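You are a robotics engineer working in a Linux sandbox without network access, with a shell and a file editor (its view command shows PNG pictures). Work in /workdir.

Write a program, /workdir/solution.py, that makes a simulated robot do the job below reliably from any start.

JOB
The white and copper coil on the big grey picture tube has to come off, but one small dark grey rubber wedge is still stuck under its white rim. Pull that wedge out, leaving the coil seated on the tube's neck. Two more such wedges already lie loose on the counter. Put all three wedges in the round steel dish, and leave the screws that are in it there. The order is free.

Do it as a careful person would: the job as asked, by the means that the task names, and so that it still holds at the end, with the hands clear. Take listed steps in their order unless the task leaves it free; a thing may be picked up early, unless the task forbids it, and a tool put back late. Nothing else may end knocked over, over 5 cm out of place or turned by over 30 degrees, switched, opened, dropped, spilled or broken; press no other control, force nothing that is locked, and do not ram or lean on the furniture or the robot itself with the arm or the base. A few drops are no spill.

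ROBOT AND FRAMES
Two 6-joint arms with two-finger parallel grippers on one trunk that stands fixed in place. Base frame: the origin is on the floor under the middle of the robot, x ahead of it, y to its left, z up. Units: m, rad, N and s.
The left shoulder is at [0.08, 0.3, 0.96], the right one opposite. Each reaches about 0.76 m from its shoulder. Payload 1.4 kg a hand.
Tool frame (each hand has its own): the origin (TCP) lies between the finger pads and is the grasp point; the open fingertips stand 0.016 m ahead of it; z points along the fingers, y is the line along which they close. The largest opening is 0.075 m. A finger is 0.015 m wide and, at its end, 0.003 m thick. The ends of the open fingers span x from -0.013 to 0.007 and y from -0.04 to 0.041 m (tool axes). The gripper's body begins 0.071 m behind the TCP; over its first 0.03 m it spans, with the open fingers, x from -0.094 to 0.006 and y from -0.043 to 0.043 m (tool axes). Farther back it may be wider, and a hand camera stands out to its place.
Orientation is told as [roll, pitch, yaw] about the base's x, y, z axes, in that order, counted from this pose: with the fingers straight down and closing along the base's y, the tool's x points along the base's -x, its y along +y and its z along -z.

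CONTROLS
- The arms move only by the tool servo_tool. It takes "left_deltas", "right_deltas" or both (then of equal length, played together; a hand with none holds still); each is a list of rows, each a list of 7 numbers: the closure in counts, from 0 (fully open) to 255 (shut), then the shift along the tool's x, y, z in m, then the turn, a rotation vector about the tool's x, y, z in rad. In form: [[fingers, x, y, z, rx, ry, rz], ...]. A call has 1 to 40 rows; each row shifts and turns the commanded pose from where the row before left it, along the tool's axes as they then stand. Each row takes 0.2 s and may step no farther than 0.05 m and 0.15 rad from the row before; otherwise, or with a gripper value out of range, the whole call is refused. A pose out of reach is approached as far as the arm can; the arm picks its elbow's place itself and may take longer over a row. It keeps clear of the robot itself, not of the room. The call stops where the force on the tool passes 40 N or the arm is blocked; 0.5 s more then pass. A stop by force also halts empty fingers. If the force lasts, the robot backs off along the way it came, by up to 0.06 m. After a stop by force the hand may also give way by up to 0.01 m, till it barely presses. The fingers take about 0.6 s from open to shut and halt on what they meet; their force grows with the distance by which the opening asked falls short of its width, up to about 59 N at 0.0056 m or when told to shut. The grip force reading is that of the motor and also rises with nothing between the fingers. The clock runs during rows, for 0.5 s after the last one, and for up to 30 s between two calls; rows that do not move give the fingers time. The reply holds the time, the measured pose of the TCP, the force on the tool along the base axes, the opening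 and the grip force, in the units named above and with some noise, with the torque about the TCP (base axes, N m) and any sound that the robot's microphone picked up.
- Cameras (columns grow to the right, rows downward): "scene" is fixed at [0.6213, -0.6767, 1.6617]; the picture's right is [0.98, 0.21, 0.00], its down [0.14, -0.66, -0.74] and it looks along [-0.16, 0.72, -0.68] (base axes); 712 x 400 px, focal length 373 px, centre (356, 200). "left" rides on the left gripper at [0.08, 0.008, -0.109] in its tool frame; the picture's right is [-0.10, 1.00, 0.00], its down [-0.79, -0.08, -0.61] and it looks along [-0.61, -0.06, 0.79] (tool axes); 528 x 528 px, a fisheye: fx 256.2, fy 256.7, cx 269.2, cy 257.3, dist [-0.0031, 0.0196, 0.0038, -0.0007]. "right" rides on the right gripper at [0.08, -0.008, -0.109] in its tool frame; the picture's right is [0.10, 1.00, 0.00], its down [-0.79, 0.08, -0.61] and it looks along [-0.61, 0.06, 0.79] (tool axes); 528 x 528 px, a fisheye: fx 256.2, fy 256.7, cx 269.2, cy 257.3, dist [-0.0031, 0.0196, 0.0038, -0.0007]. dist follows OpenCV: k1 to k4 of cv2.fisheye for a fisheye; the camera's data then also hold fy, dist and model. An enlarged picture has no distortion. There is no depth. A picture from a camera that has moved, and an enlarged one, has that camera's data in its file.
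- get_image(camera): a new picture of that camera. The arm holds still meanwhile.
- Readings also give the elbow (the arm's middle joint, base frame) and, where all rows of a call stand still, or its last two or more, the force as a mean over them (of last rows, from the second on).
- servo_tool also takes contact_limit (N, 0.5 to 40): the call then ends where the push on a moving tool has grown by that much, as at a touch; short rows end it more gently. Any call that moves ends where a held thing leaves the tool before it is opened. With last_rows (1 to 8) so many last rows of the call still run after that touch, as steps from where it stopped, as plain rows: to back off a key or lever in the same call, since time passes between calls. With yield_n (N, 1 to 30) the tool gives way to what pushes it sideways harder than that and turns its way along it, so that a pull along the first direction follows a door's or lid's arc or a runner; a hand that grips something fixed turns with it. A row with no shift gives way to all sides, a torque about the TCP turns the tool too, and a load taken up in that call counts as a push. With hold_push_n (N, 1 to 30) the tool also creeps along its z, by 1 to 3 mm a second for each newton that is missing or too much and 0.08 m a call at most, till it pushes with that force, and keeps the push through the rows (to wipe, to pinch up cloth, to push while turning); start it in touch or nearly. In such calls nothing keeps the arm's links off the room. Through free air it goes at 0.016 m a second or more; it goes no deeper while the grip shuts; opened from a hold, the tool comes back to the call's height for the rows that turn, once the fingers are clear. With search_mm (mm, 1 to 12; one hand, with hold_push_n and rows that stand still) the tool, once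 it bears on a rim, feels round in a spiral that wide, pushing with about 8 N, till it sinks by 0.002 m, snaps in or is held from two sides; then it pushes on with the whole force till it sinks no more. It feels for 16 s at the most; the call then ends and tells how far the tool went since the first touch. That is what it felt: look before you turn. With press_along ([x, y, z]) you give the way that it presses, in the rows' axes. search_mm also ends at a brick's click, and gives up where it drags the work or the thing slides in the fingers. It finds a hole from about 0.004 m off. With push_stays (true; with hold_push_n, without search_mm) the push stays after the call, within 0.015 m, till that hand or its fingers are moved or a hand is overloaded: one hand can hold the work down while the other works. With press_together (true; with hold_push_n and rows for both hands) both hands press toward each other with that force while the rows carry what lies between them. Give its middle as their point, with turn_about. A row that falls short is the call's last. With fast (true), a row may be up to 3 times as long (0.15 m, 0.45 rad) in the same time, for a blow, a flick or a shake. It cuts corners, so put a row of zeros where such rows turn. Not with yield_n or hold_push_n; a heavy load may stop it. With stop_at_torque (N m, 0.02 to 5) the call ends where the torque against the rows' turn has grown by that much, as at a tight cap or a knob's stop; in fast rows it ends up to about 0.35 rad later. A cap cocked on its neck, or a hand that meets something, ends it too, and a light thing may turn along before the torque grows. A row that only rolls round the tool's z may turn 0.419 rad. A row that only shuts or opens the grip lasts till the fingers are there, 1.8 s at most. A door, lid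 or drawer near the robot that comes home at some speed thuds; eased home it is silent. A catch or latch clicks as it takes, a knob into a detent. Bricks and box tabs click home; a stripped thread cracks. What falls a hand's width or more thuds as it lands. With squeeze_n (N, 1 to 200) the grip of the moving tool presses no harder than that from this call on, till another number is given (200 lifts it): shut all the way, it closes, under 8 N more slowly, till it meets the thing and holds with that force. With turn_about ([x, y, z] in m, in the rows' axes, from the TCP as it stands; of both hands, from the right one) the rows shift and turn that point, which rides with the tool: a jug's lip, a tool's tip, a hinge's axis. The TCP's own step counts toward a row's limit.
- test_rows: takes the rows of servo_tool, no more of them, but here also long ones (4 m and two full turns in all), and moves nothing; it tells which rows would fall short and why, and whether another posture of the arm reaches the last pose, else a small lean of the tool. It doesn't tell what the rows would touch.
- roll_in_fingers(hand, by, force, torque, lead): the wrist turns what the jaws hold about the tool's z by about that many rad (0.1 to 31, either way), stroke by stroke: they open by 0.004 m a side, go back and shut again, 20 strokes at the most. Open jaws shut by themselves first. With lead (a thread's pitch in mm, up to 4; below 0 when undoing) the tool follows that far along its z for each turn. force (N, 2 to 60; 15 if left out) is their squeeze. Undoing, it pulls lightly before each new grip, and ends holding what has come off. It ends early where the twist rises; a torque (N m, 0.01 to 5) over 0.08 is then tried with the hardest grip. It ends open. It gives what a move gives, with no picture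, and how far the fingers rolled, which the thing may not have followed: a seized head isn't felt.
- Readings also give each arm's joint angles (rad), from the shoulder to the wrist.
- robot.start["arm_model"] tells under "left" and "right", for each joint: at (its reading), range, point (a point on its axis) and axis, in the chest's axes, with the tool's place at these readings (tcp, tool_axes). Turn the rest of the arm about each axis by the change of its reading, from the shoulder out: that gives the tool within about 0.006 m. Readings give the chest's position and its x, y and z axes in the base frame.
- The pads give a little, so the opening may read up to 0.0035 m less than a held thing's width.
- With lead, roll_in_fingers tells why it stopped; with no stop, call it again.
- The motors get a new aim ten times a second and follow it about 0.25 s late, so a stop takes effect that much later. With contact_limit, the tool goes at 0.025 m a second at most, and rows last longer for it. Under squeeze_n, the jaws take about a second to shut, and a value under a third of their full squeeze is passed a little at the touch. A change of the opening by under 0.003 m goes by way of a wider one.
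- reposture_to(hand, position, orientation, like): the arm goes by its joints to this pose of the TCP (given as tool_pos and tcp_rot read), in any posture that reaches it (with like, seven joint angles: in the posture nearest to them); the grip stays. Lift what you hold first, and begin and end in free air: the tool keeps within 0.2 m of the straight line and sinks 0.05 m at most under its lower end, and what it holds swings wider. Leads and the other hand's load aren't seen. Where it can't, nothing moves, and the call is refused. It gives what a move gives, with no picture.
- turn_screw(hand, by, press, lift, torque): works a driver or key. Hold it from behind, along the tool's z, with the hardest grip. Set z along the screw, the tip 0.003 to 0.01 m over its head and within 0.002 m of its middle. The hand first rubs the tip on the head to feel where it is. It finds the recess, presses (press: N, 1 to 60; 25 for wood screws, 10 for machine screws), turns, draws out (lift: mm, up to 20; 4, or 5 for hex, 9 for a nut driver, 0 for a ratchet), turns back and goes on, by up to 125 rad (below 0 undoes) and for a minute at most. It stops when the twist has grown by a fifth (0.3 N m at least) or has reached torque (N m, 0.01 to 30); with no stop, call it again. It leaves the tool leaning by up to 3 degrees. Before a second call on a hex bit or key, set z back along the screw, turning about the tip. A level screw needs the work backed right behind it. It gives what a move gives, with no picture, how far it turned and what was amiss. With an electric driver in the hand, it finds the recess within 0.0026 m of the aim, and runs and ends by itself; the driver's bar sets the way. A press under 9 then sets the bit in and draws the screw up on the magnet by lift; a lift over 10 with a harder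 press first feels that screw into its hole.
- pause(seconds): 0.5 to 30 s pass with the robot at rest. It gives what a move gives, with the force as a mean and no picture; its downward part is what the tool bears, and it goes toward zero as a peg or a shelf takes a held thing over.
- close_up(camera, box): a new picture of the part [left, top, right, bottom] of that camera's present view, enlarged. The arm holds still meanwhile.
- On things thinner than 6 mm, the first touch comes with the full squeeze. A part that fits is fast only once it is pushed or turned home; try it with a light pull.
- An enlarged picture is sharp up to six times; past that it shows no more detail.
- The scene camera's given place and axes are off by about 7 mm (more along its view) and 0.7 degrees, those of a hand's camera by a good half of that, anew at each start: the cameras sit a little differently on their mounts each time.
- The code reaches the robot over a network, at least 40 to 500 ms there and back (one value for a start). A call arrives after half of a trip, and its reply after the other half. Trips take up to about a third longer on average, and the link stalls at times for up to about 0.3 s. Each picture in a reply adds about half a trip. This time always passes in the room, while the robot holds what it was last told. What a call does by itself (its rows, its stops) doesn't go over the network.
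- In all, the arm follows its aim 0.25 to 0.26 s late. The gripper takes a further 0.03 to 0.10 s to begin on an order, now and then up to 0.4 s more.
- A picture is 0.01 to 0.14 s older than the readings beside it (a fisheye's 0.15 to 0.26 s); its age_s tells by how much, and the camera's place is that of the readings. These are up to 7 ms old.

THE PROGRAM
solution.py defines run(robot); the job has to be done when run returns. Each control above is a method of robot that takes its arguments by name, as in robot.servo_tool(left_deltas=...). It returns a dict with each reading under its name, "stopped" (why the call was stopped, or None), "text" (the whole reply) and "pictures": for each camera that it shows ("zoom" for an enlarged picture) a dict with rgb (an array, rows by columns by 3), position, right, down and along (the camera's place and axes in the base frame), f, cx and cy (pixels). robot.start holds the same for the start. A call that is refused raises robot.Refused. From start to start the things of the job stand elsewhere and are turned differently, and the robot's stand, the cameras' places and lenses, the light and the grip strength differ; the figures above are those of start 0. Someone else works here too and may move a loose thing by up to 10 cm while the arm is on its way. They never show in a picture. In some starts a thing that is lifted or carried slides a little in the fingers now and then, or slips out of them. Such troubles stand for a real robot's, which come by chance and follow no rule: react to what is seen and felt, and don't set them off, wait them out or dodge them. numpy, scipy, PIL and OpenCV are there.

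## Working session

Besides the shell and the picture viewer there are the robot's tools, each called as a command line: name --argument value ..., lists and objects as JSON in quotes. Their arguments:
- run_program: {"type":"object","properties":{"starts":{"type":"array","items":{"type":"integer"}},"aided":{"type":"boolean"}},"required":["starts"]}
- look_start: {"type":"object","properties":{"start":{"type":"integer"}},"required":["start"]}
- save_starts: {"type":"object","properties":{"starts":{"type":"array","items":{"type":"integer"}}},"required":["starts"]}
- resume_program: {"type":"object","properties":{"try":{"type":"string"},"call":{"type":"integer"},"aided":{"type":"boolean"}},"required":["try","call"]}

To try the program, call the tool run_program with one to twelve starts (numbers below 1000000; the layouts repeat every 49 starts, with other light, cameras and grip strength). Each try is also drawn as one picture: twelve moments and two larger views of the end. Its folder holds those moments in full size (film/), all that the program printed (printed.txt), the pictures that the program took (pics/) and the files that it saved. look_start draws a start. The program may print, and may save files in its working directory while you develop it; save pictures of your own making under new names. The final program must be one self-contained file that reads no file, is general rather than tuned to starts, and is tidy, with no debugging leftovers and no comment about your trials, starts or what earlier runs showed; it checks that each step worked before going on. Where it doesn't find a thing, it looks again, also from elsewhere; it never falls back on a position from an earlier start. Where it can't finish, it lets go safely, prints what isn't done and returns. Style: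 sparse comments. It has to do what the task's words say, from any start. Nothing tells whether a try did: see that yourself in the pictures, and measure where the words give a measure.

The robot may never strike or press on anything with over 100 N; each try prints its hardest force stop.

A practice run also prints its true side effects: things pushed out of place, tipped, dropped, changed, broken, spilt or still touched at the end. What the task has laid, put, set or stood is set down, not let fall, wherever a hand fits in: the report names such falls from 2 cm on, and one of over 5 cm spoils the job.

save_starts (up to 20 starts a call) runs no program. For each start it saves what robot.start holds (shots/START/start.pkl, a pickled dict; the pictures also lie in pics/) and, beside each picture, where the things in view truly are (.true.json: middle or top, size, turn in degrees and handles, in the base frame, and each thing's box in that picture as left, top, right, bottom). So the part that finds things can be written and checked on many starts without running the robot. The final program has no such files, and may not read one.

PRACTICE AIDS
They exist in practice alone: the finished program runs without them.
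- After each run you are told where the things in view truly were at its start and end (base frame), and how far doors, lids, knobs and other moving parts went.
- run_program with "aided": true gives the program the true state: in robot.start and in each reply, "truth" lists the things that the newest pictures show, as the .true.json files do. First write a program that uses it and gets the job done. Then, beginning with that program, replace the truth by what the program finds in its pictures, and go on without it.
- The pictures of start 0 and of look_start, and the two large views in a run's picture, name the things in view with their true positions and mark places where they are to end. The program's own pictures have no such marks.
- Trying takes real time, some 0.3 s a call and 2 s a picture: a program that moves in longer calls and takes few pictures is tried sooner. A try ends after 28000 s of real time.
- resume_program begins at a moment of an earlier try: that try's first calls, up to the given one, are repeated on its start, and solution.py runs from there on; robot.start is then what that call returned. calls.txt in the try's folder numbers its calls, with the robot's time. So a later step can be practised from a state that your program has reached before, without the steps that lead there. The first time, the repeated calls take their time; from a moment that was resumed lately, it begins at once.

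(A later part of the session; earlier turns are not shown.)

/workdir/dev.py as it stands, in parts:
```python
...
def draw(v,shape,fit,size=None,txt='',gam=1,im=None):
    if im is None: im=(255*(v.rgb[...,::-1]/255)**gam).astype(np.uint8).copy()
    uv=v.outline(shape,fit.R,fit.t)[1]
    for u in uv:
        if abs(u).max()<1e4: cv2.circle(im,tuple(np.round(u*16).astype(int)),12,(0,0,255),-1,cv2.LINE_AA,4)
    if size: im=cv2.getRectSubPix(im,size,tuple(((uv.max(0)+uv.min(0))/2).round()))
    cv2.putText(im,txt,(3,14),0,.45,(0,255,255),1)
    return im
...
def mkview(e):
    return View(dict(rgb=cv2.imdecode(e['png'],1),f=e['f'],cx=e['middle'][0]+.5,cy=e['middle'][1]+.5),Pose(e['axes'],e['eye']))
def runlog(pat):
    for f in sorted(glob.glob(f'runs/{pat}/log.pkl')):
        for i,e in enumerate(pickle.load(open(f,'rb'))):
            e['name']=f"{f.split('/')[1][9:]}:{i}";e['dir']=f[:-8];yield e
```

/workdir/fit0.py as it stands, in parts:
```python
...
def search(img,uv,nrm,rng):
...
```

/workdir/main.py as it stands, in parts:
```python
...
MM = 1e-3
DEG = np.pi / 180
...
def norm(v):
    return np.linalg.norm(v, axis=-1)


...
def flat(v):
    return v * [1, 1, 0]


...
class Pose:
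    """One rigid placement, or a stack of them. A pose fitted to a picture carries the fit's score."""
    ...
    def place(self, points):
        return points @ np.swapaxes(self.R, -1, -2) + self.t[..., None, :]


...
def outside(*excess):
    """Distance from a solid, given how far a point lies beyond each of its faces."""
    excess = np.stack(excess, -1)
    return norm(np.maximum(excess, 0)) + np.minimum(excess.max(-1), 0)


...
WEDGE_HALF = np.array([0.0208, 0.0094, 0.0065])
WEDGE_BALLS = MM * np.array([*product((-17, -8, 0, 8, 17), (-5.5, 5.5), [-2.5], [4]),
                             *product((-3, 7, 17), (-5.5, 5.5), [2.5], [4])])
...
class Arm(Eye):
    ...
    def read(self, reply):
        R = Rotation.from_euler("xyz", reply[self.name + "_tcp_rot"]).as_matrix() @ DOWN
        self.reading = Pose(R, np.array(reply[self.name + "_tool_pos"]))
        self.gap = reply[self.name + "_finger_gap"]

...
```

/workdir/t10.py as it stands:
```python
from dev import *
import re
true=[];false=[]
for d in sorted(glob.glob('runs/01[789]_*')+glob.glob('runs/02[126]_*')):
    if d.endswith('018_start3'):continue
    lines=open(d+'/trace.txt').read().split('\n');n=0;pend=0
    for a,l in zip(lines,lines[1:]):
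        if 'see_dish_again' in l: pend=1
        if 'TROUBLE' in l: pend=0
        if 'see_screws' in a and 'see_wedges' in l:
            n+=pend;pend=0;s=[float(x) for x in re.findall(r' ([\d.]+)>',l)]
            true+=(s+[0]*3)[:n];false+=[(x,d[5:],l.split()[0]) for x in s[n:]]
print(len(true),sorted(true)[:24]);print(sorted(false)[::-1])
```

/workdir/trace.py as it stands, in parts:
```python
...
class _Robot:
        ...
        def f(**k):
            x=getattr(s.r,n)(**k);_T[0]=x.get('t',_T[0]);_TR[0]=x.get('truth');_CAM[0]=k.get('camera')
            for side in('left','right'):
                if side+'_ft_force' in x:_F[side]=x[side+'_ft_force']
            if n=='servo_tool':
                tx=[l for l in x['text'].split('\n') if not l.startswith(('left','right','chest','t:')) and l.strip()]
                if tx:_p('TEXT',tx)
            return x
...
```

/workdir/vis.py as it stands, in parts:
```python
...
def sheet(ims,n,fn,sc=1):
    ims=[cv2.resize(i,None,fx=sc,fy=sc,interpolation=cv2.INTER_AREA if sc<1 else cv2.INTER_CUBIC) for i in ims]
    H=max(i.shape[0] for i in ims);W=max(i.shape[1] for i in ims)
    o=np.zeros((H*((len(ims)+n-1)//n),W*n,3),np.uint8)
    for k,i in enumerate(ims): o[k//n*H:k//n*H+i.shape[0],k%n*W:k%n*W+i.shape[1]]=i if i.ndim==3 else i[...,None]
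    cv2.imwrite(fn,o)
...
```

```bash
cd /workdir && cat src/c_view.py src/d_arm.py; cat trace.py; cat s15.py; cat tr.sh
```

```text
# ---------------------------------------------------------------- pictures

FAINT = 0.05
# How far a fit may turn about x, y and z, in degrees.
FREE, TILTING, RIGID = (3, 3, 10), (3, 3, 0.01), (0.05, 0.05, 0.05)


class View:
    """An undistorted picture with the place of its camera."""

    def __init__(self, picture, camera=None):
        camera = camera or camera_pose(picture)
        self.rgb = np.asarray(picture["rgb"], np.float32)
        self.size = np.array(self.rgb.shape[1::-1])
        self.f = picture["f"]
        self.middle = np.array([picture["cx"], picture["cy"]]) - 0.5
        self.eye, self.axes = camera.t, camera.R

    @cached_property
    def smooth(self):
        return cv2.GaussianBlur(self.rgb, (0, 0), 0.9)

    def depth(self, P):
        return (P - self.eye) @ self.axes[:, 2]

    def project(self, P):
        C = (P - self.eye) @ self.axes
        return self.middle + self.f * C[..., :2] / np.maximum(C[..., 2:], 1e-4)

    def ray(self, uv):
        d = (np.asarray(uv) - self.middle) / self.f
        return d @ self.axes[:, :2].T + self.axes[:, 2]

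    def on_plane(self, uv, z):
        d = self.ray(uv)
        return self.eye + d * (z - self.eye[2]) / np.minimum(d[..., 2:], -1e-4)

    def shows(self, P):
        uv = self.project(P)
        return ((uv > 2) & (uv < self.size - 3)).all(-1)

    def outline(self, shape, R, t):
        """The shape's edge points that face the camera: in space, in the picture, their normals and weights."""
        keep = shape.visible((self.eye - t) @ R) & (shape.weights > 0)
        P = shape.points[keep] @ R.T + t
        uv = self.project(P)
        along = self.project(P + shape.step * shape.tangents[keep] @ R.T) - uv
        foreshortening = np.minimum(1, norm(along) * self.depth(P) / (self.f * shape.step))
        return P, uv, unit(along[:, ::-1] * [1, -1]), shape.weights[keep] * foreshortening

    def edge_directions(self, scale):
        """Each pixel's edge direction as a doubled angle, about 1 long where the edge is clear."""
        small = cv2.resize(self.rgb, None, fx=scale, fy=scale, interpolation=cv2.INTER_AREA)
        tone = np.log(cv2.GaussianBlur(small, (0, 0), 0.6) + 20)
        gx, gy = (cv2.Sobel(tone, cv2.CV_32F, *d, scale=0.25) for d in ((1, 0), (0, 1)))
        xx, yy, xy = (gx * gx).mean(2), (gy * gy).mean(2), (gx * gy).mean(2)
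        field = np.dstack([xx - yy, 2 * xy]) / (xx + yy + FAINT * np.sqrt(xx + yy) + 1e-9)[..., None]
        return cv2.GaussianBlur(field, (0, 0), 0.8)

    def nearest_edges(self, uv, normals, reach, width):
        """Offset along each normal to the likeliest edge, and that edge's contrast."""
        s = np.arange(-reach - 1.5, reach + 1.6, 0.5)
        line = uv[:, None] + s[:, None] * normals[:, None]
        side = (normals[:, ::-1] * [1, -1])[:, None] * width
        profile = sum(sample(self.smooth, line + k * side) for k in (-0.5, -0.17, 0.17, 0.5)) / 4
        jump = norm(profile[:, 4:] - profile[:, :-4]) / np.sqrt(3)
        before, peak, after = jump[:, :-2], jump[:, 1:-1], jump[:, 2:]
        contrast = ((peak >= before) & (peak > after)) * peak / (profile[:, 3:-3].mean(2) + 20)
        s = s[3:-3]
        best = (contrast / (contrast + 0.15) * np.exp(-0.5 * (s / reach) ** 2)).argmax(1)
        at = np.arange(len(uv)), best
        nudge = 0.25 * (before[at] - after[at]) / np.minimum(before[at] - 2 * peak[at] + after[at], -1e-6)
        return s[best] + np.clip(nudge, -0.5, 0.5), contrast[at]


def camera_pose(picture):
    return Pose(np.array([picture["right"], picture["down"], picture["along"]]).T, np.array(picture["position"]))


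def box_round(lens, point, radius):
    """The part of a camera's picture that holds a ball, given in the camera's frame."""
    size = np.array(lens["rgb"].shape[1::-1])
    off_axis = np.arctan2(norm(point[:2]), point[2])
    if lens.get("model") == "fisheye":
        outward = off_axis * np.polyval([*lens["dist"][::-1], 1], off_axis ** 2)
    else:
        outward = np.tan(min(off_axis, 1.4))
    middle = [lens["cx"], lens["cy"]] + lens["f"] * outward * unit(point[:2])
    half = int(np.clip(lens["f"] * np.arctan(radius / norm(point)), size.min() / 12, size.min() / 2.8))
    middle = np.clip(middle, half, size - 1 - half).astype(int)
    return [*(middle - half).tolist(), *(middle + half).tolist()]


def sample(image, uv):
    return cv2.remap(image, uv.astype(np.float32), None, cv2.INTER_LINEAR, borderMode=cv2.BORDER_REPLICATE)


def doubled(normals):
    nx, ny = normals.T
    return np.c_[nx * nx - ny * ny, 2 * nx * ny]


def slide(view, shape, guesses, reach, field, scale):
    """Slide each guess across the edge field, by up to reach cells, to where its edges agree best."""
    border = 40
    field = cv2.copyMakeBorder(field, *[border] * 4, cv2.BORDER_CONSTANT)
    found = []
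    for guess in guesses:
        _, uv, normals, weights = view.outline(shape, guess.R, guess.t)
        cells = np.round((uv + 0.5) * scale - 0.5).astype(int) + border
        corner, extent = cells.min(0), np.ptp(cells, axis=0) + 1
        low, high = np.maximum(corner - reach, 0), np.minimum(corner + extent + reach, field.shape[1::-1])
        if (high - low < extent).any():
            continue
        stamp = np.zeros((*extent[::-1], 2), np.float32)
        np.add.at(stamp, tuple((cells - corner).T[::-1]), weights[:, None] * doubled(normals))
        agreement = cv2.matchTemplate(field[low[1]:high[1], low[0]:high[0]], stamp, cv2.TM_CCORR)
        _, best, _, at = cv2.minMaxLoc(agreement)
        shift = (low + at - corner) / scale
        t = view.eye + view.ray(view.project(guess.t) + shift) * view.depth(guess.t)
        found.append(Pose(guess.R, t, best / weights.sum()))
    return sorted(found, key=lambda fit: -fit.score)


def refine(view, shape, start, slack):
    """Pull the shape onto the picture's edges; slack is how far it may turn about x, y and z."""
    R, t = start.R, start.t
    step = shape.step * view.f / view.depth(t)
    stiffness = 1 / np.r_[slack, 0.03, 0.03, 0.03] ** 2
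    for reach in np.maximum(step * np.array([1.3, 1, 0.7, 0.5, 0.35, 0.3]), 1.5):
        P, uv, normals, weights = view.outline(shape, R, t)
        offset, contrast = view.nearest_edges(uv, normals, reach, step)
        shown = weights * view.shows(P)
        clear = shown * contrast / (contrast + FAINT)
        slant = ((uv - view.middle) * normals).sum(1) / view.f
        pull = np.c_[normals, -slant] @ view.axes.T * (view.f / view.depth(P))[:, None]
        J = np.c_[np.cross(P - t, pull), pull]
        strain = np.r_[rotvec(R @ start.R.T), t - start.t]
        change = np.zeros(6)
        for _ in range(3):
            trusted = J.T * clear / (1 + ((offset - J @ change) / (0.4 * reach)) ** 2) / reach ** 2
            change = np.linalg.solve(trusted @ J + np.diag(stiffness), trusted @ offset - stiffness * strain)
        R, t = turn(change[:3]) @ R, t + change[3:]
    on_edge = np.exp(-0.5 * ((offset - J @ change) / (0.7 * reach)) ** 2)
    return Pose(R, t, (clear * on_edge).sum() / max(shown.sum(), 0.6 * weights.sum()))


def weakest_side(view, shape, fit, field, scale):
    """How well the picture bears out the fit's edges of the direction that it bears out least."""
    P, uv, normals, weights = view.outline(shape, fit.R, fit.t)
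    agreement = (sample(field, (uv[None] + 0.5) * scale - 0.5)[0] * doubled(normals)).sum(1)
    shown = normals.T * weights * view.shows(P)
    return np.linalg.eigvals(np.linalg.solve(shown @ normals + np.eye(2), shown * agreement @ normals)).real.min()


def match(view, shape, guesses, spread, slack, ranges=(0.94, 1, 1.06), tries=2):
    """Fits of the shape within spread of the guesses, best first; ranges scale their distance from the camera."""
    guesses = [guess for guess in guesses if view.depth(guess.t) > 0.05]
    pixels = view.f / np.median([view.depth(guess.t) for guess in guesses] or 1)
    scale = min(1.0, 1.8 / (shape.step * pixels))
    field = view.edge_directions(scale)
    fits = [Pose(LEVEL, np.zeros(3))]
    for k in ranges:
        moved = [guess.shifted((guess.t - view.eye) * (k - 1)) for guess in guesses]
        for rough in slide(view, shape, moved, int(spread * pixels * scale) + 2, field, scale)[:tries]:
            fit = refine(view, shape, rough, np.array(slack) * DEG)
            fit.score = np.sqrt(fit.score * max(weakest_side(view, shape, fit, field, scale), 0))
            if shape.inside is not None:
                colours = sample(view.smooth, view.project(fit.place(shape.inside))[None])[0]
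                fit.score *= np.mean((colours.max(1) < 160) & (colours.min(1) > 0.7 * colours.max(1) - 6)) ** 2
            fits.append(fit)
    return sorted(fits, key=lambda fit: -fit.score)


# ---------------------------------------------------------------- the arms

SHOULDER_LINK, UPPER_ARM, WRIST_LINK = 0.02, 0.264, 0.074
FOREARM, FOREARM_KINK = np.hypot(0.245, 0.06), np.arctan2(0.06, 0.245)
WRIST_TO_TCP = np.array([0.044, 0, 0.1662])
# Base, shoulder, elbow (from straight), wrist pitch, wrist yaw, roll.
JOINT_LOW = np.array([-1.6, -1.5, 0.22, -1.48, -1.48, -2.0])
JOINT_HIGH = np.array([1.6, 2.0, 2.75, 1.48, 1.48, 2.0])
WIDE_OPEN, EMPTY = 0.075, 0.005


def joints_for(base, tool):
    wrist = tool.at(-WRIST_TO_TCP) - base
    out = unit(flat(wrist))
    x, y, z = np.moveaxis(tool.R, -1, 0)
    yaw = np.arcsin(np.clip(np.cross(out, z)[..., 2], -1, 1))
    pitch = np.arctan2(-z[..., 2], (out * z).sum(-1))
    up = out * np.sin(pitch)[..., None] + Z * np.cos(pitch)[..., None]
    roll = np.arctan2((up * y).sum(-1), -(up * x).sum(-1))
    r = norm(flat(wrist)) - SHOULDER_LINK - WRIST_LINK * np.cos(pitch)
    h = wrist[..., 2] + WRIST_LINK * np.sin(pitch)
    elbow = np.arccos(np.clip((r * r + h * h - UPPER_ARM ** 2 - FOREARM ** 2) / (2 * UPPER_ARM * FOREARM), -1, 1))
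    shoulder = np.arctan2(r, h) - np.arctan2(FOREARM * np.sin(elbow), UPPER_ARM + FOREARM * np.cos(elbow))
    bend = pitch - shoulder - elbow - FOREARM_KINK + np.pi / 2
    return np.stack([bearing(out), shoulder, elbow, bend, yaw, roll], -1)


def tool_for(base, joints):
    azimuth, shoulder, elbow, bend, yaw, roll = np.moveaxis(joints, -1, 0)[..., None]
    swing = turn(Z * azimuth)
    pitch = turn(Y * (bend + shoulder + elbow + FOREARM_KINK - np.pi / 2))
    reach = turn(Y * shoulder) @ Z * UPPER_ARM + turn(Y * (shoulder + elbow)) @ Z * FOREARM
    wrist = SHOULDER_LINK * X + reach + pitch @ X * WRIST_LINK
    R = swing @ pitch @ turn(Z * yaw) @ turn(X * roll) @ turn(Y * np.pi / 2)
    return Pose(R, base + rotated(swing, wrist) + R @ WRIST_TO_TCP)


def pads_at(R, point):
    return Pose(R, point - R @ PAD)


class Eye:
    """A camera and what carries it. The carrier's pose is its reading, set right by what the camera saw."""

    def __init__(self, robot, name, reading=None):
        self.robot, self.name = robot, name
        self.lens = robot.start["pictures"][name]
        self.reading = reading or camera_pose(self.lens)
        self.told_mount = self.mount = self.reading.inverse() @ camera_pose(self.lens)
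        self.twist, self.offset = np.eye(3), np.zeros(3)

    @property
    def pose(self):
        return Pose(self.twist @ self.reading.R, self.reading.t + self.offset)

    def picture(self, point, radius):
        return self.robot.close_up(camera=self.name, box=box_round(self.lens, point, radius))["pictures"]["zoom"]

    def look(self, point, radius):
        """An enlarged picture of the ball of that radius round the point."""
        picture = self.picture((self.pose @ self.mount).inverse().at(point), radius)
        self.reading = camera_pose(picture) @ self.told_mount.inverse()
        return View(picture, self.pose @ self.mount)

    def anchor(self, fit, place, doubt):
        """Correct the pose by a thing that stands level on the counter, at that place unless it is seen far off it."""
        seen = self.pose.inverse() @ fit
        self.twist = turn(np.cross(fit.R @ Z, Z)) @ self.twist
        found = self.pose.at(seen.t)
        if norm(flat(place - found)) > doubt:
            place = flat(found) + Z * COUNTER
        lever = flat(found - self.pose.t)
        self.twist = turn(Z * np.cross(lever, place - found) / (lever @ lever + 0.12 ** 2)) @ self.twist
        self.offset = self.offset + place - self.pose.at(seen.t)
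        return place


class Arm(Eye):
    def __init__(self, robot, name):
        self.name, self.side = name, 1 if name == "left" else -1
        self.base = np.array([0.06, 0.3 * self.side, 0.96])
        self.read(robot.start)
        super().__init__(robot, name, self.reading)
        self.aim, self.opening, self.held = self.reading, WIDE_OPEN, None

    def read(self, reply):
        R = Rotation.from_euler("xyz", reply[self.name + "_tcp_rot"]).as_matrix() @ DOWN
        self.reading = Pose(R, np.array(reply[self.name + "_tool_pos"]))
        self.gap = reply[self.name + "_finger_gap"]

    def balls(self, opening):
        """The hand, its camera and what it holds."""
        finger = FINGER_BALLS + [0, opening / 2, 0, 0]
        load = [np.c_[self.held.place(WEDGE_BALLS[:, :3]), WEDGE_BALLS[:, 3]]] if self.held else []
        return np.vstack([finger, finger * [1, -1, 1, 1], BODY_BALLS, CAMERA_BALLS * [1, self.side, 1, 1], *load])

    def joints(self, pose):
        return joints_for(self.base, Pose(self.twist.T @ pose.R, pose.t - self.offset))

    def strain(self, pose, margin=0.0):
        """How far the joints would have to go past their limits."""
        joints = self.joints(pose)
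        return (np.maximum(JOINT_LOW - joints, joints - JOINT_HIGH) + margin).clip(0).sum(-1)

    def eased(self, goal):
        """The goal, tilted outward about the pads as little as it takes to reach it."""
        axis = np.cross(unit(flat(goal.t - self.base)), Z)
        options = pads_at(turn(axis * np.arange(50)[:, None] * DEG) @ goal.R, goal.at(PAD))
        return options[self.strain(options, 0.05).argmin()]

    def sweep(self, stops):
        """Poses that the tool passes on its way through these stops."""
        joints = [self.joints(stop) for stop in stops]
        path = tool_for(self.base, np.vstack([np.linspace(a, b, 25) for a, b in zip(joints, joints[1:])]))
        return Pose(self.twist @ path.R, path.t + self.offset)

    def distance(self, poses, balls):
        """How near this hand is to balls that pass through these poses."""
        own = self.balls(self.gap)
        apart = norm(poses.place(balls[:, :3])[..., None, :] - self.pose.place(own[:, :3]))
        return (apart - balls[:, 3:] - own[:, 3]).min()

    def play(self, poses, rest=0):
        """Send the aim through these poses of the readings' frame."""
        closure = round(255 * (1 - np.clip(self.opening / WIDE_OPEN, 0, 1)))
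        rows = []
        for pose in poses:
            step = self.aim.inverse() @ pose
            rows.append([closure, *step.t.tolist(), *rotvec(step.R).tolist()])
            self.aim = pose
        rows += [[closure, 0, 0, 0, 0, 0, 0]] * rest
        for first in range(0, len(rows), 40):
            reply = self.robot.servo_tool(**{self.name + "_deltas": rows[first:first + 40]})
            self.read(reply)
            if reply["stopped"]:
                self.aim = self.reading
                raise Trouble(f"the {self.name} arm was stopped ({reply['stopped']})")
            if self.held and self.gap < EMPTY:
                raise Trouble("the wedge is not in the fingers")

    def move(self, goal, step=0.025):
        goal = self.eased(goal)
        if self.strain(goal) > 0:
            raise Trouble(f"the {self.name} arm does not reach that far")
        aimed, end = joints_for(self.base, self.aim), self.joints(goal)
        n = int(1.6 * max(norm(goal.t - self.pose.t) / step, abs(end - aimed).sum() / 0.14)) + 3
        share = (1 - np.cos(np.linspace(0, np.pi, n + 1)[1:, None])) / 2
        path = tool_for(self.base, aimed + (end - aimed) * share)
        self.play([path[i] for i in range(n)])

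    def refold(self):
        """Set the aim anew, with the elbow well bent: past straight, it only comes back by a move of the joints."""
        joints = joints_for(self.base, self.reading)
        goal = tool_for(self.base, joints + max(0.8 - joints[2], 0) * np.array([0, -0.7, 1, -0.3, 0, 0]))
        self.read(self.robot.reposture_to(
            hand=self.name, position=goal.t.tolist(), like=list(self.robot.start[self.name + "_joint angles"]),
            orientation=Rotation.from_matrix(goal.R @ DOWN).as_euler("xyz").tolist()))
        self.aim = goal

    def grip(self, opening, sink=0.0):
        self.opening = opening
        self.play([self.aim.shifted(-Z * sink)], rest=2)

    def calibrate(self):
        """Find where the camera sits from where it sees the open fingers."""
        view = View(self.picture(self.told_mount.inverse().at(-0.015 * X), 0.06), self.told_mount)
        fit = match(view, OPEN_FINGERS, [Pose(LEVEL, np.zeros(3))], 0.014, (0.3, 0.3, 0.3), np.linspace(0.9, 1.1, 9))[0]
        if fit.score > max(self.mount.score, 0.45):
            self.mount = fit.inverse() @ self.told_mount
            self.mount.score = fit.score


# ======== development tracing
import warnings;warnings.simplefilter('ignore',UserWarning)
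import time as _time, pickle as _pickle, sys as _sys
np.set_printoptions(precision=3,suppress=True,linewidth=200)
_G=globals();_depth=[0];_T=[0.0];_LOG=[];_OUT=open('trace.txt','w')
def _p(*a): print('%5.1f'%_T[0],'  '*_depth[0],*a,file=_OUT,flush=True)
def _ang(R):
    e=Rotation.from_matrix(R@DOWN.T).as_euler('ZXY')/DEG;return np.round([e[0],-e[2],e[1]])
def _s(x):
    if isinstance(x,Pose):
        e=Rotation.from_matrix(x.R).as_euler('ZYX')/DEG;return '<%s %s %.2f>'%(x.t,e.round(),x.score)
    if isinstance(x,Plan): return 'plan(%s cost %.1f pad %s %s open %.0f room %.1f el %.2f %s)'%(x.arm.name,x.cost,x.goal.at(PAD),_ang(x.goal.R),x.opening/MM,x.room/MM,x.arm.joints(x.goal)[2],x.stroke)
    if isinstance(x,Eye): return x.name
    if isinstance(x,Shape): return [k for k,v in _G.items() if v is x][0]
    if isinstance(x,(list,tuple)): return '['+' '.join(map(_s,x[:6]))+']'
    if isinstance(x,np.ndarray): return str(x).replace('\n','') if x.size<20 else str(x[:6]).replace('\n','')
    if isinstance(x,(float,int,bool,str)) or x is None: return str(x)
    return ''
def _wrap(owner,name,pre=False,post=None):
    f=_G[name] if owner is None else getattr(owner,name)
    def g(*a,**k):
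        if pre: _p(name,*[_s(x) for x in a]);_depth[0]+=1
        try: r=f(*a,**k)
        except Trouble as e:
            if not hasattr(e,'told'): _p('TROUBLE',name,e);e.told=1
            raise
        finally:
            if pre:_depth[0]-=1
        if post: _p(name,post(r,*a))
        elif not pre: _p(name,*[_s(x) for x in a if isinstance(x,(Eye,Shape))],'->',_s(r))
        return r
    if owner is None:_G[name]=g
    else: setattr(owner,name,g)
for _n in 'see_round see_screws find_tube see_wedges dark_spots plan_grasp plan_nudge plan_placing'.split(): _wrap(None,_n)
for _n in 'get_bearings seek_stuck seek_loose inspect_dish fetch stow pull_out touch_down'.split(): _wrap(Job,_n,True)
_wrap(Job,'see_dish_again',post=lambda r,j,a:'%.2f offset %s'%(_LOG[-1]['fits'][0][3],(a.offset/MM).round()))
_wrap(Job,'see_again',post=lambda r,j,a,w,*x:'%.2f offset %s pad-w %s'%(_LOG[-1]['fits'][0][3],(a.offset/MM).round(),(w.inverse().at(a.pose.at(PAD))/MM).round()))
_wrap(Eye,'anchor',post=lambda r,e,f,*a:'%s %.2f twist %s offset %s'%(e.name,f.score,(rotvec(e.twist)/DEG).round(1),(e.offset/MM).round()))
_wrap(Arm,'play',post=lambda r,a,*x:'%s pad %s %s lag %s F %s gap %.1f'%(a.name,a.pose.at(PAD),_ang(a.pose.R),((a.aim.at(PAD)-a.reading.at(PAD))/MM).round(),_F[a.name],a.gap/MM))
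_F={};_match=match
def match(view,shape,guesses,*a,**k):
    r=_match(view,shape,guesses,*a,**k);_LOG[view.n]['fits'].append((_s(shape),r[0].R,r[0].t,r[0].score));_LOG[view.n]['who']=_sys._getframe(1).f_code.co_name
    return r
_vi=View.__init__
def _init(view,*a):
    _vi(view,*a);view.n=len(_LOG);_LOG.append(dict(t=_T[0],png=cv2.imencode('.jpg',view.rgb.astype(np.uint8),[1,97])[1],f=view.f,middle=view.middle,eye=view.eye,axes=view.axes,fits=[],truth=_TR[0],who=[n for n in (_sys._getframe(i).f_code.co_name for i in(2,3)) if n[0]!='<'][0],cam=_CAM[0]))
View.__init__=_init
_TR=[None];_CAM=['']
class _Robot:
    def __init__(s,r): s.r=r;s.start=r.start;s.Refused=r.Refused
    def __getattr__(s,n):
        def f(**k):
            x=getattr(s.r,n)(**k);_T[0]=x.get('t',_T[0]);_TR[0]=x.get('truth');_CAM[0]=k.get('camera')
            for side in('left','right'):
                if side+'_ft_force' in x:_F[side]=x[side+'_ft_force']
            if n=='servo_tool':
                tx=[l for l in x['text'].split('\n') if not l.startswith(('left','right','chest','t:')) and l.strip()]
                if tx:_p('TEXT',tx)
            return x
        return f
_run=run
def run(robot):
    t0=_time.process_time()
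    try:_run(_Robot(robot))
    finally:_pickle.dump(_LOG,open('log.pkl','wb'));print('t',_T[0],'pics',len(_LOG),'cpu',round(_time.process_time()-t0))
ATTEMPTS=12
_wrap(Arm,'refold',post=lambda r,a:'%s pad %s lag %s'%(a.name,a.pose.at(PAD),((a.aim.at(PAD)-a.reading.at(PAD))/MM).round()))
_wrap(Arm,'distance',post=lambda r,a,*x:'%s %.3f'%(a.name,r))
# s15.py n  pat:who:t0:t1:minscore:count ...
from dev import *
ims=[]
for a in sys.argv[2:]:
  pat,who,t0,t1,ms,c=a.split(':')
  for e in [e for e in runlog(pat) if e['who'] in who.split(',') and float(t0)<=e['t']<=float(t1) and max(f[3] for f in e['fits'])>=float(ms)][:int(c)]:
    v=mkview(e);im=None;F=[f for f in e['fits'] if f[3]>=float(ms)]
    for s,R,t,sc in F: im=draw(v,getattr(main,s),Pose(R,t),None,'',.7,im)
    if e['cam']!='scene': im=im[::-1,::-1].copy()
    cv2.putText(im,e['name']+' %s t%.0f %.2f'%(e['cam'][0],e['t'],max(f[3] for f in F)),(3,24),0,.8,(0,255,255),2);ims.append(cv2.resize(im,(528,528)))
n=int(sys.argv[1]);sheet(ims,n,'v/a.png',min(1,3/n))
# tr.sh run t0 t1 [pattern]
awk -v a=$2 -v b=$3 '$1>=a && $1<=b' runs/$1/trace.txt | grep -E "${4:-DROP|TROUBLE|fetch|plan_|stow|see_wedges -> \[<|seek_|TEXT}" | sed 's/  */ /g' | cut -c1-${5:-170}
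```

```bash
cd /workdir && cat dev.py | head -60; ls -d runs/028*; grep -n "fell short" -B14 runs/028_start100/trace.txt | sed 's/  */ /g' | cut -c1-190; python t10.py
```

```text
import pickle,glob,time,sys
from main import *
import main
from vis import sheet
np.set_printoptions(precision=4,suppress=True,linewidth=200)
def logs(tags,pat='00[78]*'):
    for f in sorted(glob.glob(f'runs/{pat}/log.pkl')):
        for i,e in enumerate(pickle.load(open(f,'rb'))):
            if e['tag'] in tags: e['name']=f"{f.split('/')[1][9:]}:{i}"; yield e
def things(e,n): return [t for t in e['truth'] if t['name']==n]
def true_wedge(w):
    R=turn(Z*w['yaw']*DEG)@turn(Y*w['tilt']*DEG); return Pose(R,np.array(w['centre']))
def draw(v,shape,fit,size=None,txt='',gam=1,im=None):
    if im is None: im=(255*(v.rgb[...,::-1]/255)**gam).astype(np.uint8).copy()
    uv=v.outline(shape,fit.R,fit.t)[1]
    for u in uv:
        if abs(u).max()<1e4: cv2.circle(im,tuple(np.round(u*16).astype(int)),12,(0,0,255),-1,cv2.LINE_AA,4)
    if size: im=cv2.getRectSubPix(im,size,tuple(((uv.max(0)+uv.min(0))/2).round()))
    cv2.putText(im,txt,(3,14),0,.45,(0,255,255),1)
    return im
def hand_error(e,fit,true):
    E=true.R@fit.R.T
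    return rotvec(E)/DEG,(true.t+E@(e['p']-fit.t)-e['p'])/MM
def mkview(e):
    return View(dict(rgb=cv2.imdecode(e['png'],1),f=e['f'],cx=e['middle'][0]+.5,cy=e['middle'][1]+.5),Pose(e['axes'],e['eye']))
def runlog(pat):
    for f in sorted(glob.glob(f'runs/{pat}/log.pkl')):
        for i,e in enumerate(pickle.load(open(f,'rb'))):
            e['name']=f"{f.split('/')[1][9:]}:{i}";e['dir']=f[:-8];yield e
runs/028_start100
runs/028_start105
runs/028_start106
runs/028_start92
389-415.3 see_wedges -> [<[ 0.566 -0.112 0.907] [-180. -0. 180.] 0.34>]
390-415.3 see_wedges -> [<[ 0.446 -0.108 0.921] [141. 90. 98.] 0.37>]
391-415.3 see_wedges -> []
392-415.3 dark_spots -> [[0.448 0.445 0.906] [0.515 0.298 1.013] [0.538 0.378 1.005] [0.58 0.385 1.014] [0.65 0.143 1.05 ] [0.623 0.288 1.06 ]]
393-415.3 see_wedges -> []
394-415.3 see_wedges -> []
395-415.3 see_wedges -> []
396-415.3 see_wedges -> []
397-415.3 see_wedges -> [<[0.486 0.297 0.99 ] [ 6. -35. -174.] 0.32>]
398-415.3 see_wedges -> [<[0.623 0.465 0.909] [-82. -31. 102.] 0.30>]
399-415.3 inspect_dish left
400-415.3 distance right 0.212
401-449.4 play left pad [0.416 0.175 1.226] [ 1. 51. -3.] lag [-0. -2. -1.] F [-1.5, 2.8, -5.4] gap 75.0
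402-458.7 play left pad [0.764 0.28 1.196] [-5. 90. -1.] lag [ 10. 48. -21.] F [-11.4, -5.8, -0.4] gap 75.1
403:458.7 TROUBLE inspect_dish the left arm fell short of its aim
344 [0, 0.35, 0.36, 0.37, 0.39, 0.4, 0.4, 0.4, 0.41, 0.41, 0.41, 0.42, 0.45, 0.46, 0.46, 0.46, 0.46, 0.46, 0.46, 0.47, 0.47, 0.47, 0.47, 0.47]
[(0.43, '026_start99', '109.6'), (0.42, '017_start2', '97.0'), (0.41, '026_start169', '105.1'), (0.41, '021_start79', '106.4'), (0.41, '019_start13', '94.8'), (0.4, '022_start95', '105.1'), (0.4, '021_start73', '172.3'), (0.38, '021_start81', '188.9'), (0.38, '021_start73', '107.3'), (0.38, '019_start9', '104.6'), (0.38, '019_start12', '105.2'), (0.38, '018_start132', '100.4'), (0.37, '022_start95', '216.8'), (0.37, '022_start89', '146.0'), (0.36, '026_start100', '98.0'), (0.36, '022_start92', '108.0'), (0.36, '022_start90', '106.3'), (0.36, '022_start87', '99.4'), (0.36, '021_start79', '168.9'), (0.36, '021_start75', '139.8'), (0.35, '026_start146', '101.3'), (0.35, '018_start1', '95.6'), (0.35, '017_start0', '114.3'), (0.34, '022_start94', '130.2'), (0.34, '022_start91', '104.7'), (0.34, '022_start71', '239.5'), (0.34, '022_start71', '120.0'), (0.34, '021_start73', '261.7'), (0.34, '018_start20', '99.8'), (0.33, '026_start169', '36.5'), (0.33, '026_start169', '105.1'), (0.33, '019_start12', '306.9'), (0.32, '022_start71', '294.8'), (0.32, '017_start5', '109.2'), (0.31, '022_start95', '216.8'), (0.31, '022_start71', '120.0'), (0.31, '019_start14', '158.6'), (0.3, '021_start74', '111.7')]
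```

```bash
cd /workdir && grep -nE "BELIEF|TROUBLE|anchor|see_round|stow|inspect_dish" runs/028_start100/trace.txt | sed 's/  */ /g' | cut -c1-150 | awk -F: '$1>200 && $1<440' | head -70
```

```text
205:268.2 see_round right DISH -> <[ 0.48 -0.054 0.899] [-117. -0. -0.] 0.59>
206:268.2 anchor right 0.59 twist [-2. -0.1 1.7] offset [10. 7. -3.]
214:278.3 inspect_dish right
217:281.5 see_round right DISH -> <[ 0.48 -0.046 0.901] [-145. -0. -0.] 0.62>
218:281.5 anchor right 0.62 twist [-2. -0.1 1.6] offset [11. 4. -5.]
224:290.5 see_round right DISH -> <[ 0.485 -0.056 0.902] [-136. -0. 1.] 0.60>
225:290.5 anchor right 0.60 twist [-1.5 0.3 2.3] offset [10. 5. -8.]
249:315.4 BELIEF [ 0.042 -0.021 0. ]
250:315.4 stow right
255:325.2 see_round right DISH -> <[ 0.48 -0.051 0.903] [-78. -1. 1.] 0.39>
258:334.2 see_round right DISH -> <[ 0.481 -0.046 0.904] [-136. 0. 0.] 0.63>
259:334.2 anchor right 0.63 twist [-1.4 0.5 2.3] offset [10. 11. -8.]
260:334.2 inspect_dish right
263:340.1 see_round right DISH -> <[ 0.478 -0.043 0.896] [-145. -0. -1.] 0.62>
264:340.1 anchor right 0.62 twist [-2. -0.1 2.2] offset [10. 10. -4.]
270:351.0 see_round right DISH -> <[ 0.479 -0.049 0.9 ] [-91. -0. 0.] 0.53>
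271:351.0 anchor right 0.53 twist [-1.7 0.1 2.1] offset [12. 13. -4.]
279:360.5 inspect_dish right
282:366.1 see_round right DISH -> <[ 0.481 -0.041 0.902] [-144. 0. -0.] 0.60>
283:366.1 anchor right 0.60 twist [-2. -0.1 2. ] offset [11. 10. -5.]
289:375.1 see_round right DISH -> <[ 0.484 -0.049 0.902] [-138. 0. 1.] 0.58>
290:375.1 anchor right 0.58 twist [-1.5 0.6 2.1] offset [11. 11. -8.]
300:375.1 see_round left DISH -> <[ 0.475 -0.049 0.894] [125. -1. 0.] 0.55>
301:375.1 anchor left 0.55 twist [-0.5 1. 1.4] offset [ 5. 12. -6.]
314:375.1 see_round scene DISH -> <[ 0.409 -0.079 0.88 ] [-128. -3. 3.] 0.29>
315:375.1 see_round scene DISH -> <[ 0.416 -0.066 0.854] [-131. -0. -2.] 0.25>
316:375.1 see_round scene DISH -> <[0.996 0.09 0.521] [-147. -0. -3.] 0.23>
317:375.1 see_round scene DISH -> <[ 0.517 -0.485 0.847] [-172. -9. 0.] 0.29>
318:375.1 see_round scene DISH -> <[ 0.535 -0.482 0.811] [-171. -5. -1.] 0.28>
319:375.1 see_round scene DISH -> <[0.756 0.316 0.915] [-131. -1. -0.] 0.54>
321:375.1 see_round scene DISH -> <[0.74 0.303 0.942] [-131. 2. -3.] 0.52>
323:375.1 inspect_dish right
326:398.3 see_round right DISH -> <[ 0.479 -0.043 0.897] [-145. -0. -1.] 0.61>
327:398.3 anchor right 0.61 twist [-2. -0.1 2.1] offset [10. 10. -5.]
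339:415.3 see_round right DISH -> <[ 0.485 -0.047 0.902] [-147. 0. 0.] 0.63>
340:415.3 anchor right 0.63 twist [-1.8 0.4 2.7] offset [ 9. 10. -6.]
354:415.3 see_round left DISH -> <[ 0.477 -0.052 0.9 ] [134. 0. 0.] 0.52>
355:415.3 anchor left 0.52 twist [0.2 1. 2.1] offset [ 5. 15. -4.]
372:415.3 see_round scene DISH -> <[0.45 0.004 0.914] [-128. -1. -2.] 0.26>
373:415.3 see_round scene DISH -> <[0.575 0.193 0.573] [-129. 1. -4.] 0.29>
374:415.3 see_round scene DISH -> <[0.562 0.173 0.603] [-128. -4. -3.] 0.30>
375:415.3 see_round scene DISH -> <[ 0.745 -0.411 0.297] [-172. 0. 10.] 0.43>
376:415.3 see_round scene DISH -> <[ 0.536 -0.483 0.809] [-171. -4. 1.] 0.28>
377:415.3 see_round scene DISH -> <[0.757 0.317 0.914] [-131. -1. -0.] 0.54>
379:415.3 anchor scene 0.54 twist [ 0.5 -0.8 0. ] offset [ 0. 0. -34.]
399:415.3 inspect_dish left
403:458.7 TROUBLE inspect_dish the left arm fell short of its aim
413:478.8 see_round right DISH -> <[0.787 0.394 0.965] [-126. -1. -1.] 0.39>
414:478.8 see_round right DISH -> <[ 0.473 -0.054 0.898] [-124. -1. 1.] 0.60>
416:478.8 anchor right 0.60 twist [-0.5 1. 2.7] offset [ 9. 10. -9.]
434:478.8 see_round left DISH -> <[ 0.486 -0.031 0.894] [117. -1. -1.] 0.55>
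435:478.8 anchor left 0.55 twist [-1.2 1.3 -0.2] offset [ 5. 10. -6.]
```

```bash
cd /workdir && cat > s16.py <<'E'
from dev import *
ims=[]
for e in runlog('028_start100'):
    if e['cam']=='scene' and abs(e['t']-415.3)<.2 and e['who'] in('see_round','see_screws','find_round'):
        v=mkview(e);s,R,t,sc=max(e['fits'],key=lambda f:f[3])
        print(e['name'],e['who'],s,t,sc)
        if e['who']!='find_round': ims.append(cv2.resize(draw(v,getattr(main,s),Pose(R,t),None,'%s %s %.2f'%(e['name'],e['who'],sc),.8),(400,400)))
sheet([ims[0],*ims[-2:]],3,'v/a.png',1)
E
python s16.py
```

```text
100:170 see_round DISH [0.4495 0.0038 0.9142] 0.261833459965001
100:171 find_round DISH [ 0.4468 -0.0039  0.928 ] 0.2704251795459019
100:172 see_round DISH [0.5754 0.1932 0.5728] 0.2932106508271355
100:173 see_round DISH [0.5624 0.1728 0.6035] 0.29900742203411046
100:174 find_round DISH [ 0.5284 -0.4828  0.8254] 0.2769353062374932
100:175 see_round DISH [ 0.7445 -0.4114  0.2969] 0.4333119400102771
100:176 see_round DISH [ 0.5401 -0.4824  0.8009] 0.2771179406574184
100:177 find_round DISH [0.7622 0.3208 0.9104] 0.5297066008988566
100:178 see_round DISH [0.7554 0.3153 0.9152] 0.5405389111743133
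100:179 see_screws SCREW [0.7838 0.3382 0.9363] 0.3025519250391249
```

View /workdir/v/a.png

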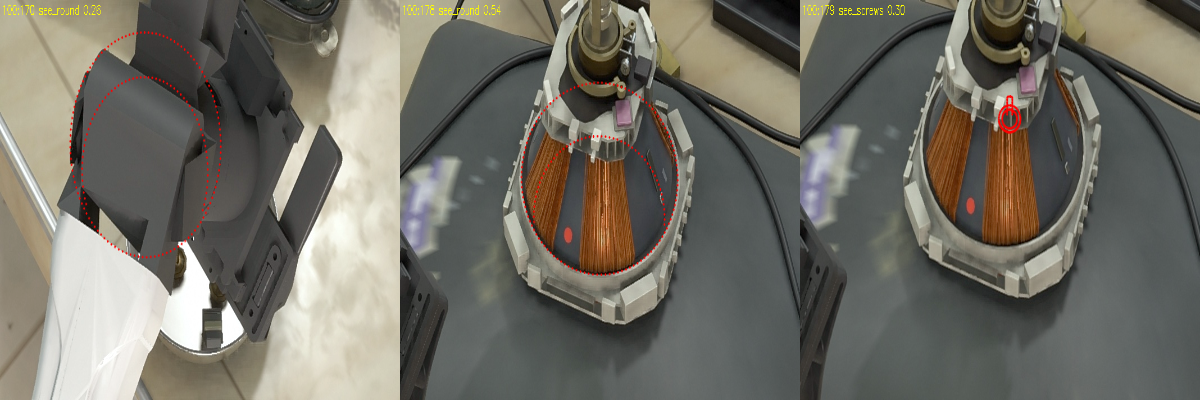

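```bash
cd /workdir && cat > t11.py <<'E'
from dev import *
import re
rows=[]
for d in sorted(glob.glob('runs/01[789]_*')+glob.glob('runs/02[12356]_*')):
    try: lines=open(d+'/trace.txt').read().split('\n')
    except: continue
    for a,l in zip(lines,lines[1:]):
        if 'see_round' in a and 'see_screws' in l:
            s=[float(x) for x in re.findall(r' ([\d.]+)>',l)]
            rows.append((round(sum(s[:2]),2),s,d[5:],re.sub(' +',' ',a)))
rows.sort();print(len(rows))
for r in rows[:16]:print(r)
print([r[3] for r in rows if float(r[3].split()[0])>15])
z=[float(re.search(r'([\d.]+) *\]',r[3]).group(1)) for r in rows];print(sorted(z)[:4],sorted(z)[-6:])
E
python t11.py
```

```text
69
(0, [], '025_start89', '409.8 see_round scene DISH -> <[0.839 0.125 0.951] [139. 0. 0.] 0.60>')
(0, [], '025_start89', '409.8 see_round scene DISH -> <[0.84 0.124 0.95 ] [140. 0. 0.] 0.59>')
(0, [], '025_start97', '277.2 see_round left DISH -> <[ 0.788 -0.246 0.946] [139. 1. 6.] 0.49>')
(0, [], '025_start97', '277.2 see_round left DISH -> <[ 0.793 -0.25 0.945] [135. 2. 6.] 0.48>')
(0.32, [0.32], '018_start3', ' 15.4 see_round right DISH -> <[0.583 0.064 0.841] [-135. -5. 1.] 0.49>')
(0.68, [0.35, 0.33, 0.32, 0.31], '018_start3', ' 49.8 see_round right DISH -> <[0.582 0.084 0.896] [-118. -3. 3.] 0.42>')
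(0.87, [0.44, 0.43, 0.39], '021_start84', ' 14.3 see_round right DISH -> <[ 0.525 -0.127 0.893] [-151. -2. 3.] 0.69>')
(0.88, [0.46, 0.42, 0.42], '026_start169', ' 13.6 see_round right DISH -> <[ 0.562 -0.123 0.885] [-154. -2. 3.] 0.71>')
(0.89, [0.45, 0.44, 0.41], '022_start71', ' 14.1 see_round right DISH -> <[ 0.562 -0.123 0.884] [-154. -3. 3.] 0.71>')
(0.89, [0.46, 0.43, 0.39], '025_start19', ' 14.0 see_round right DISH -> <[ 0.517 -0.116 0.891] [-149. -2. 0.] 0.68>')
(0.89, [0.46, 0.43, 0.42], '017_start22', ' 14.3 see_round right DISH -> <[ 0.561 -0.123 0.884] [-154. -3. 3.] 0.69>')
(0.9, [0.46, 0.44, 0.42], '019_start13', ' 13.9 see_round right DISH -> <[ 0.55 -0.062 0.929] [-144. 3. 4.] 0.67>')
(0.91, [0.47, 0.44, 0.39], '019_start12', ' 14.3 see_round right DISH -> <[ 0.46 -0.113 0.888] [-144. -3. -1.] 0.71>')
(0.92, [0.48, 0.44, 0.43], '025_start91', ' 14.2 see_round right DISH -> <[ 0.531 -0.111 0.911] [-149. 1. 3.] 0.73>')
(0.93, [0.49, 0.44, 0.43], '022_start88', ' 14.2 see_round right DISH -> <[ 0.533 -0.065 0.912] [-142. 1. 4.] 0.70>')
(0.95, [0.5, 0.45, 0.44], '022_start91', ' 14.2 see_round right DISH -> <[ 0.531 -0.111 0.912] [-149. 1. 3.] 0.72>')
['409.8 see_round scene DISH -> <[0.839 0.125 0.951] [139. 0. 0.] 0.60>', '409.8 see_round scene DISH -> <[0.84 0.124 0.95 ] [140. 0. 0.] 0.59>', '277.2 see_round left DISH -> <[ 0.788 -0.246 0.946] [139. 1. 6.] 0.49>', '277.2 see_round left DISH -> <[ 0.793 -0.25 0.945] [135. 2. 6.] 0.48>', ' 15.4 see_round right DISH -> <[0.583 0.064 0.841] [-135. -5. 1.] 0.49>', ' 49.8 see_round right DISH -> <[0.582 0.084 0.896] [-118. -3. 3.] 0.42>', ' 15.3 see_round right DISH -> <[0.527 0.004 0.929] [-135. 3. 3.] 0.64>', ' 15.1 see_round right DISH -> <[ 0.595 -0.062 0.924] [-147. 3. 2.] 0.72>', ' 15.2 see_round right DISH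 -> <[ 0.524 -0.103 0.904] [-148. 0. -1.] 0.70>', ' 15.2 see_round right DISH -> <[ 0.522 -0.067 0.899] [-142. -1. 1.] 0.68>', ' 15.2 see_round right DISH -> <[ 0.524 -0.103 0.903] [-148. 0. -1.] 0.70>']
[0.841, 0.864, 0.876, 0.884] [0.929, 0.933, 0.945, 0.946, 0.95, 0.951]
```

```bash
cd /workdir && grep -h "anchor scene" runs/01[789]_*/trace.txt runs/02[12356]_*/trace.txt | sed 's/  */ /g' | awk '{$1="";print}' | sed 's/anchor scene//;s/twist//;s/offset//' | sort | awk 'NR<=12 || NR%6==0'
```

```text
  0.66  [-0.5 -0.1 1.8]  [ 1. 1. -1.]
  0.71  [ 0.3 -0. 1.1]  [12. 20. -3.]
  0.72  [ 1. 0.4 -0. ]  [ 8. -17. -2.]
```

```bash
cd /workdir && cat > t12.py <<'E'
from dev import *
import re
def parse(l):
    out=[]
    for t,e,s in re.findall(r'<\[(.*?)\] \[(.*?)\] ([\d.]+)>',l):
        out.append(Pose(Rotation.from_euler('ZYX',np.array(e.split(),float)*DEG).as_matrix(),np.array(t.split(),float),float(s)))
    return out
def gap(a,b):
    P=a.place(WEDGE_BALLS[:,:3]);return (outside(*np.moveaxis(abs((P-b.t)@b.R)-WEDGE_HALF,-1,0))).min()
T=[];F=[]
for d in sorted(glob.glob('runs/01[789]_*')+glob.glob('runs/02[126]_*')):
    if d.endswith('018_start3'):continue
    lines=open(d+'/trace.txt').read().split('\n');n=0;pend=0;dish=None
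    for a,l in zip(lines,lines[1:]):
        if 'see_dish_again' in l: pend=1
        if 'TROUBLE' in l: pend=0
        if 'see_round' in l and 'DISH' in l: dish=parse(l)[0].t
        if 'see_screws' in a and 'see_wedges' in l:
            n+=pend;pend=0;W=parse(l);S=parse(a)
            for i,w in enumerate(W):
                g=min([gap(w,o) for o in W[:i]]+[.099]);gs=min([norm(flat(w.place(WEDGE_BALLS[:,:3])-s.t)).min() for s in S if s.score>w.score]+[.099])
                (T if i<n else F).append((round(g/MM),round(gs/MM),w.score,round(float(w.t[2]),3),d[5:],l.split()[0]))
print('true',len(T));print(sorted(T)[:10]);print(sorted(T,key=lambda r:r[1])[:8]);print(sorted(T,key=lambda r:r[2])[:10])
print('false',len(F));print([r[:4] for r in sorted(F)])
E
python t12.py
```

```text
true 343
[(26, 99, 0.5, 0.92, '017_start5', '277.0'), (26, 99, 0.59, 0.92, '017_start22', '281.4'), (27, 99, 0.56, 0.92, '017_start22', '225.1'), (28, 99, 0.54, 0.92, '022_start90', '315.3'), (29, 99, 0.56, 0.92, '022_start90', '197.6'), (30, 99, 0.6, 0.92, '019_start7', '222.4'), (31, 99, 0.46, 0.92, '026_start169', '162.2'), (31, 99, 0.54, 0.92, '021_start86', '217.8'), (32, 99, 0.53, 0.92, '022_start95', '216.8'), (32, 99, 0.55, 0.92, '019_start9', '159.6')]
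[(65, 18, 0.46, 0.92, '022_start71', '239.5'), (99, 20, 0.5, 0.92, '019_start12', '105.2'), (99, 21, 0.39, 0.92, '019_start7', '95.8'), (99, 23, 0.36, 0.92, '018_start16', '95.9'), (42, 24, 0.35, 0.92, '021_start80', '232.4'), (47, 25, 0.41, 0.92, '019_start12', '246.5'), (37, 26, 0.46, 0.92, '022_start92', '229.2'), (99, 27, 0.47, 0.92, '017_start2', '97.0')]
[(42, 24, 0.35, 0.92, '021_start80', '232.4'), (99, 23, 0.36, 0.92, '018_start16', '95.9'), (39, 28, 0.37, 0.92, '026_start100', '209.3'), (99, 21, 0.39, 0.92, '019_start7', '95.8'), (38, 27, 0.4, 0.92, '021_start78', '240.1'), (49, 29, 0.4, 0.92, '026_start104', '193.6'), (42, 28, 0.4, 0.92, '026_start104', '257.9'), (53, 29, 0.41, 0.92, '017_start0', '188.4'), (40, 29, 0.41, 0.92, '017_start0', '248.6'), (47, 25, 0.41, 0.92, '019_start12', '246.5')]
false 38
[(-6, 14, 0.34, 0.923), (-4, 11, 0.38, 0.92), (-4, 17, 0.37, 0.925), (-4, 17, 0.41, 0.92), (-4, 18, 0.36, 0.92), (-4, 21, 0.35, 0.92), (-4, 21, 0.35, 0.92), (-4, 25, 0.34, 0.92), (-4, 29, 0.31, 0.92), (-3, 21, 0.31, 0.934), (-3, 21, 0.35, 0.934), (-3, 23, 0.36, 0.934), (-3, 24, 0.36, 0.934), (-3, 29, 0.43, 0.934), (-3, 32, 0.33, 0.934), (-3, 35, 0.36, 0.934), (-3, 38, 0.32, 0.934), (-3, 38, 0.34, 0.934), (-3, 68, 0.4, 0.934), (-2, 71, 0.34, 0.933), (-1, 35, 0.37, 0.932), (0, 14, 0.32, 0.929), (0, 16, 0.36, 0.929), (1, 22, 0.38, 0.934), (2, 18, 0.34, 0.931), (2, 22, 0.41, 0.934), (2, 22, 0.42, 0.934), (2, 23, 0.38, 0.934), (2, 26, 0.41, 0.934), (3, 23, 0.38, 0.934), (3, 24, 0.36, 0.934), (3, 25, 0.4, 0.934), (5, 28, 0.38, 0.934), (18, 34, 0.31, 0.929), (21, 9, 0.3, 0.923), (22, 9, 0.33, 0.923), (23, 13, 0.34, 0.923), (99, 14, 0.33, 0.923)]
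```

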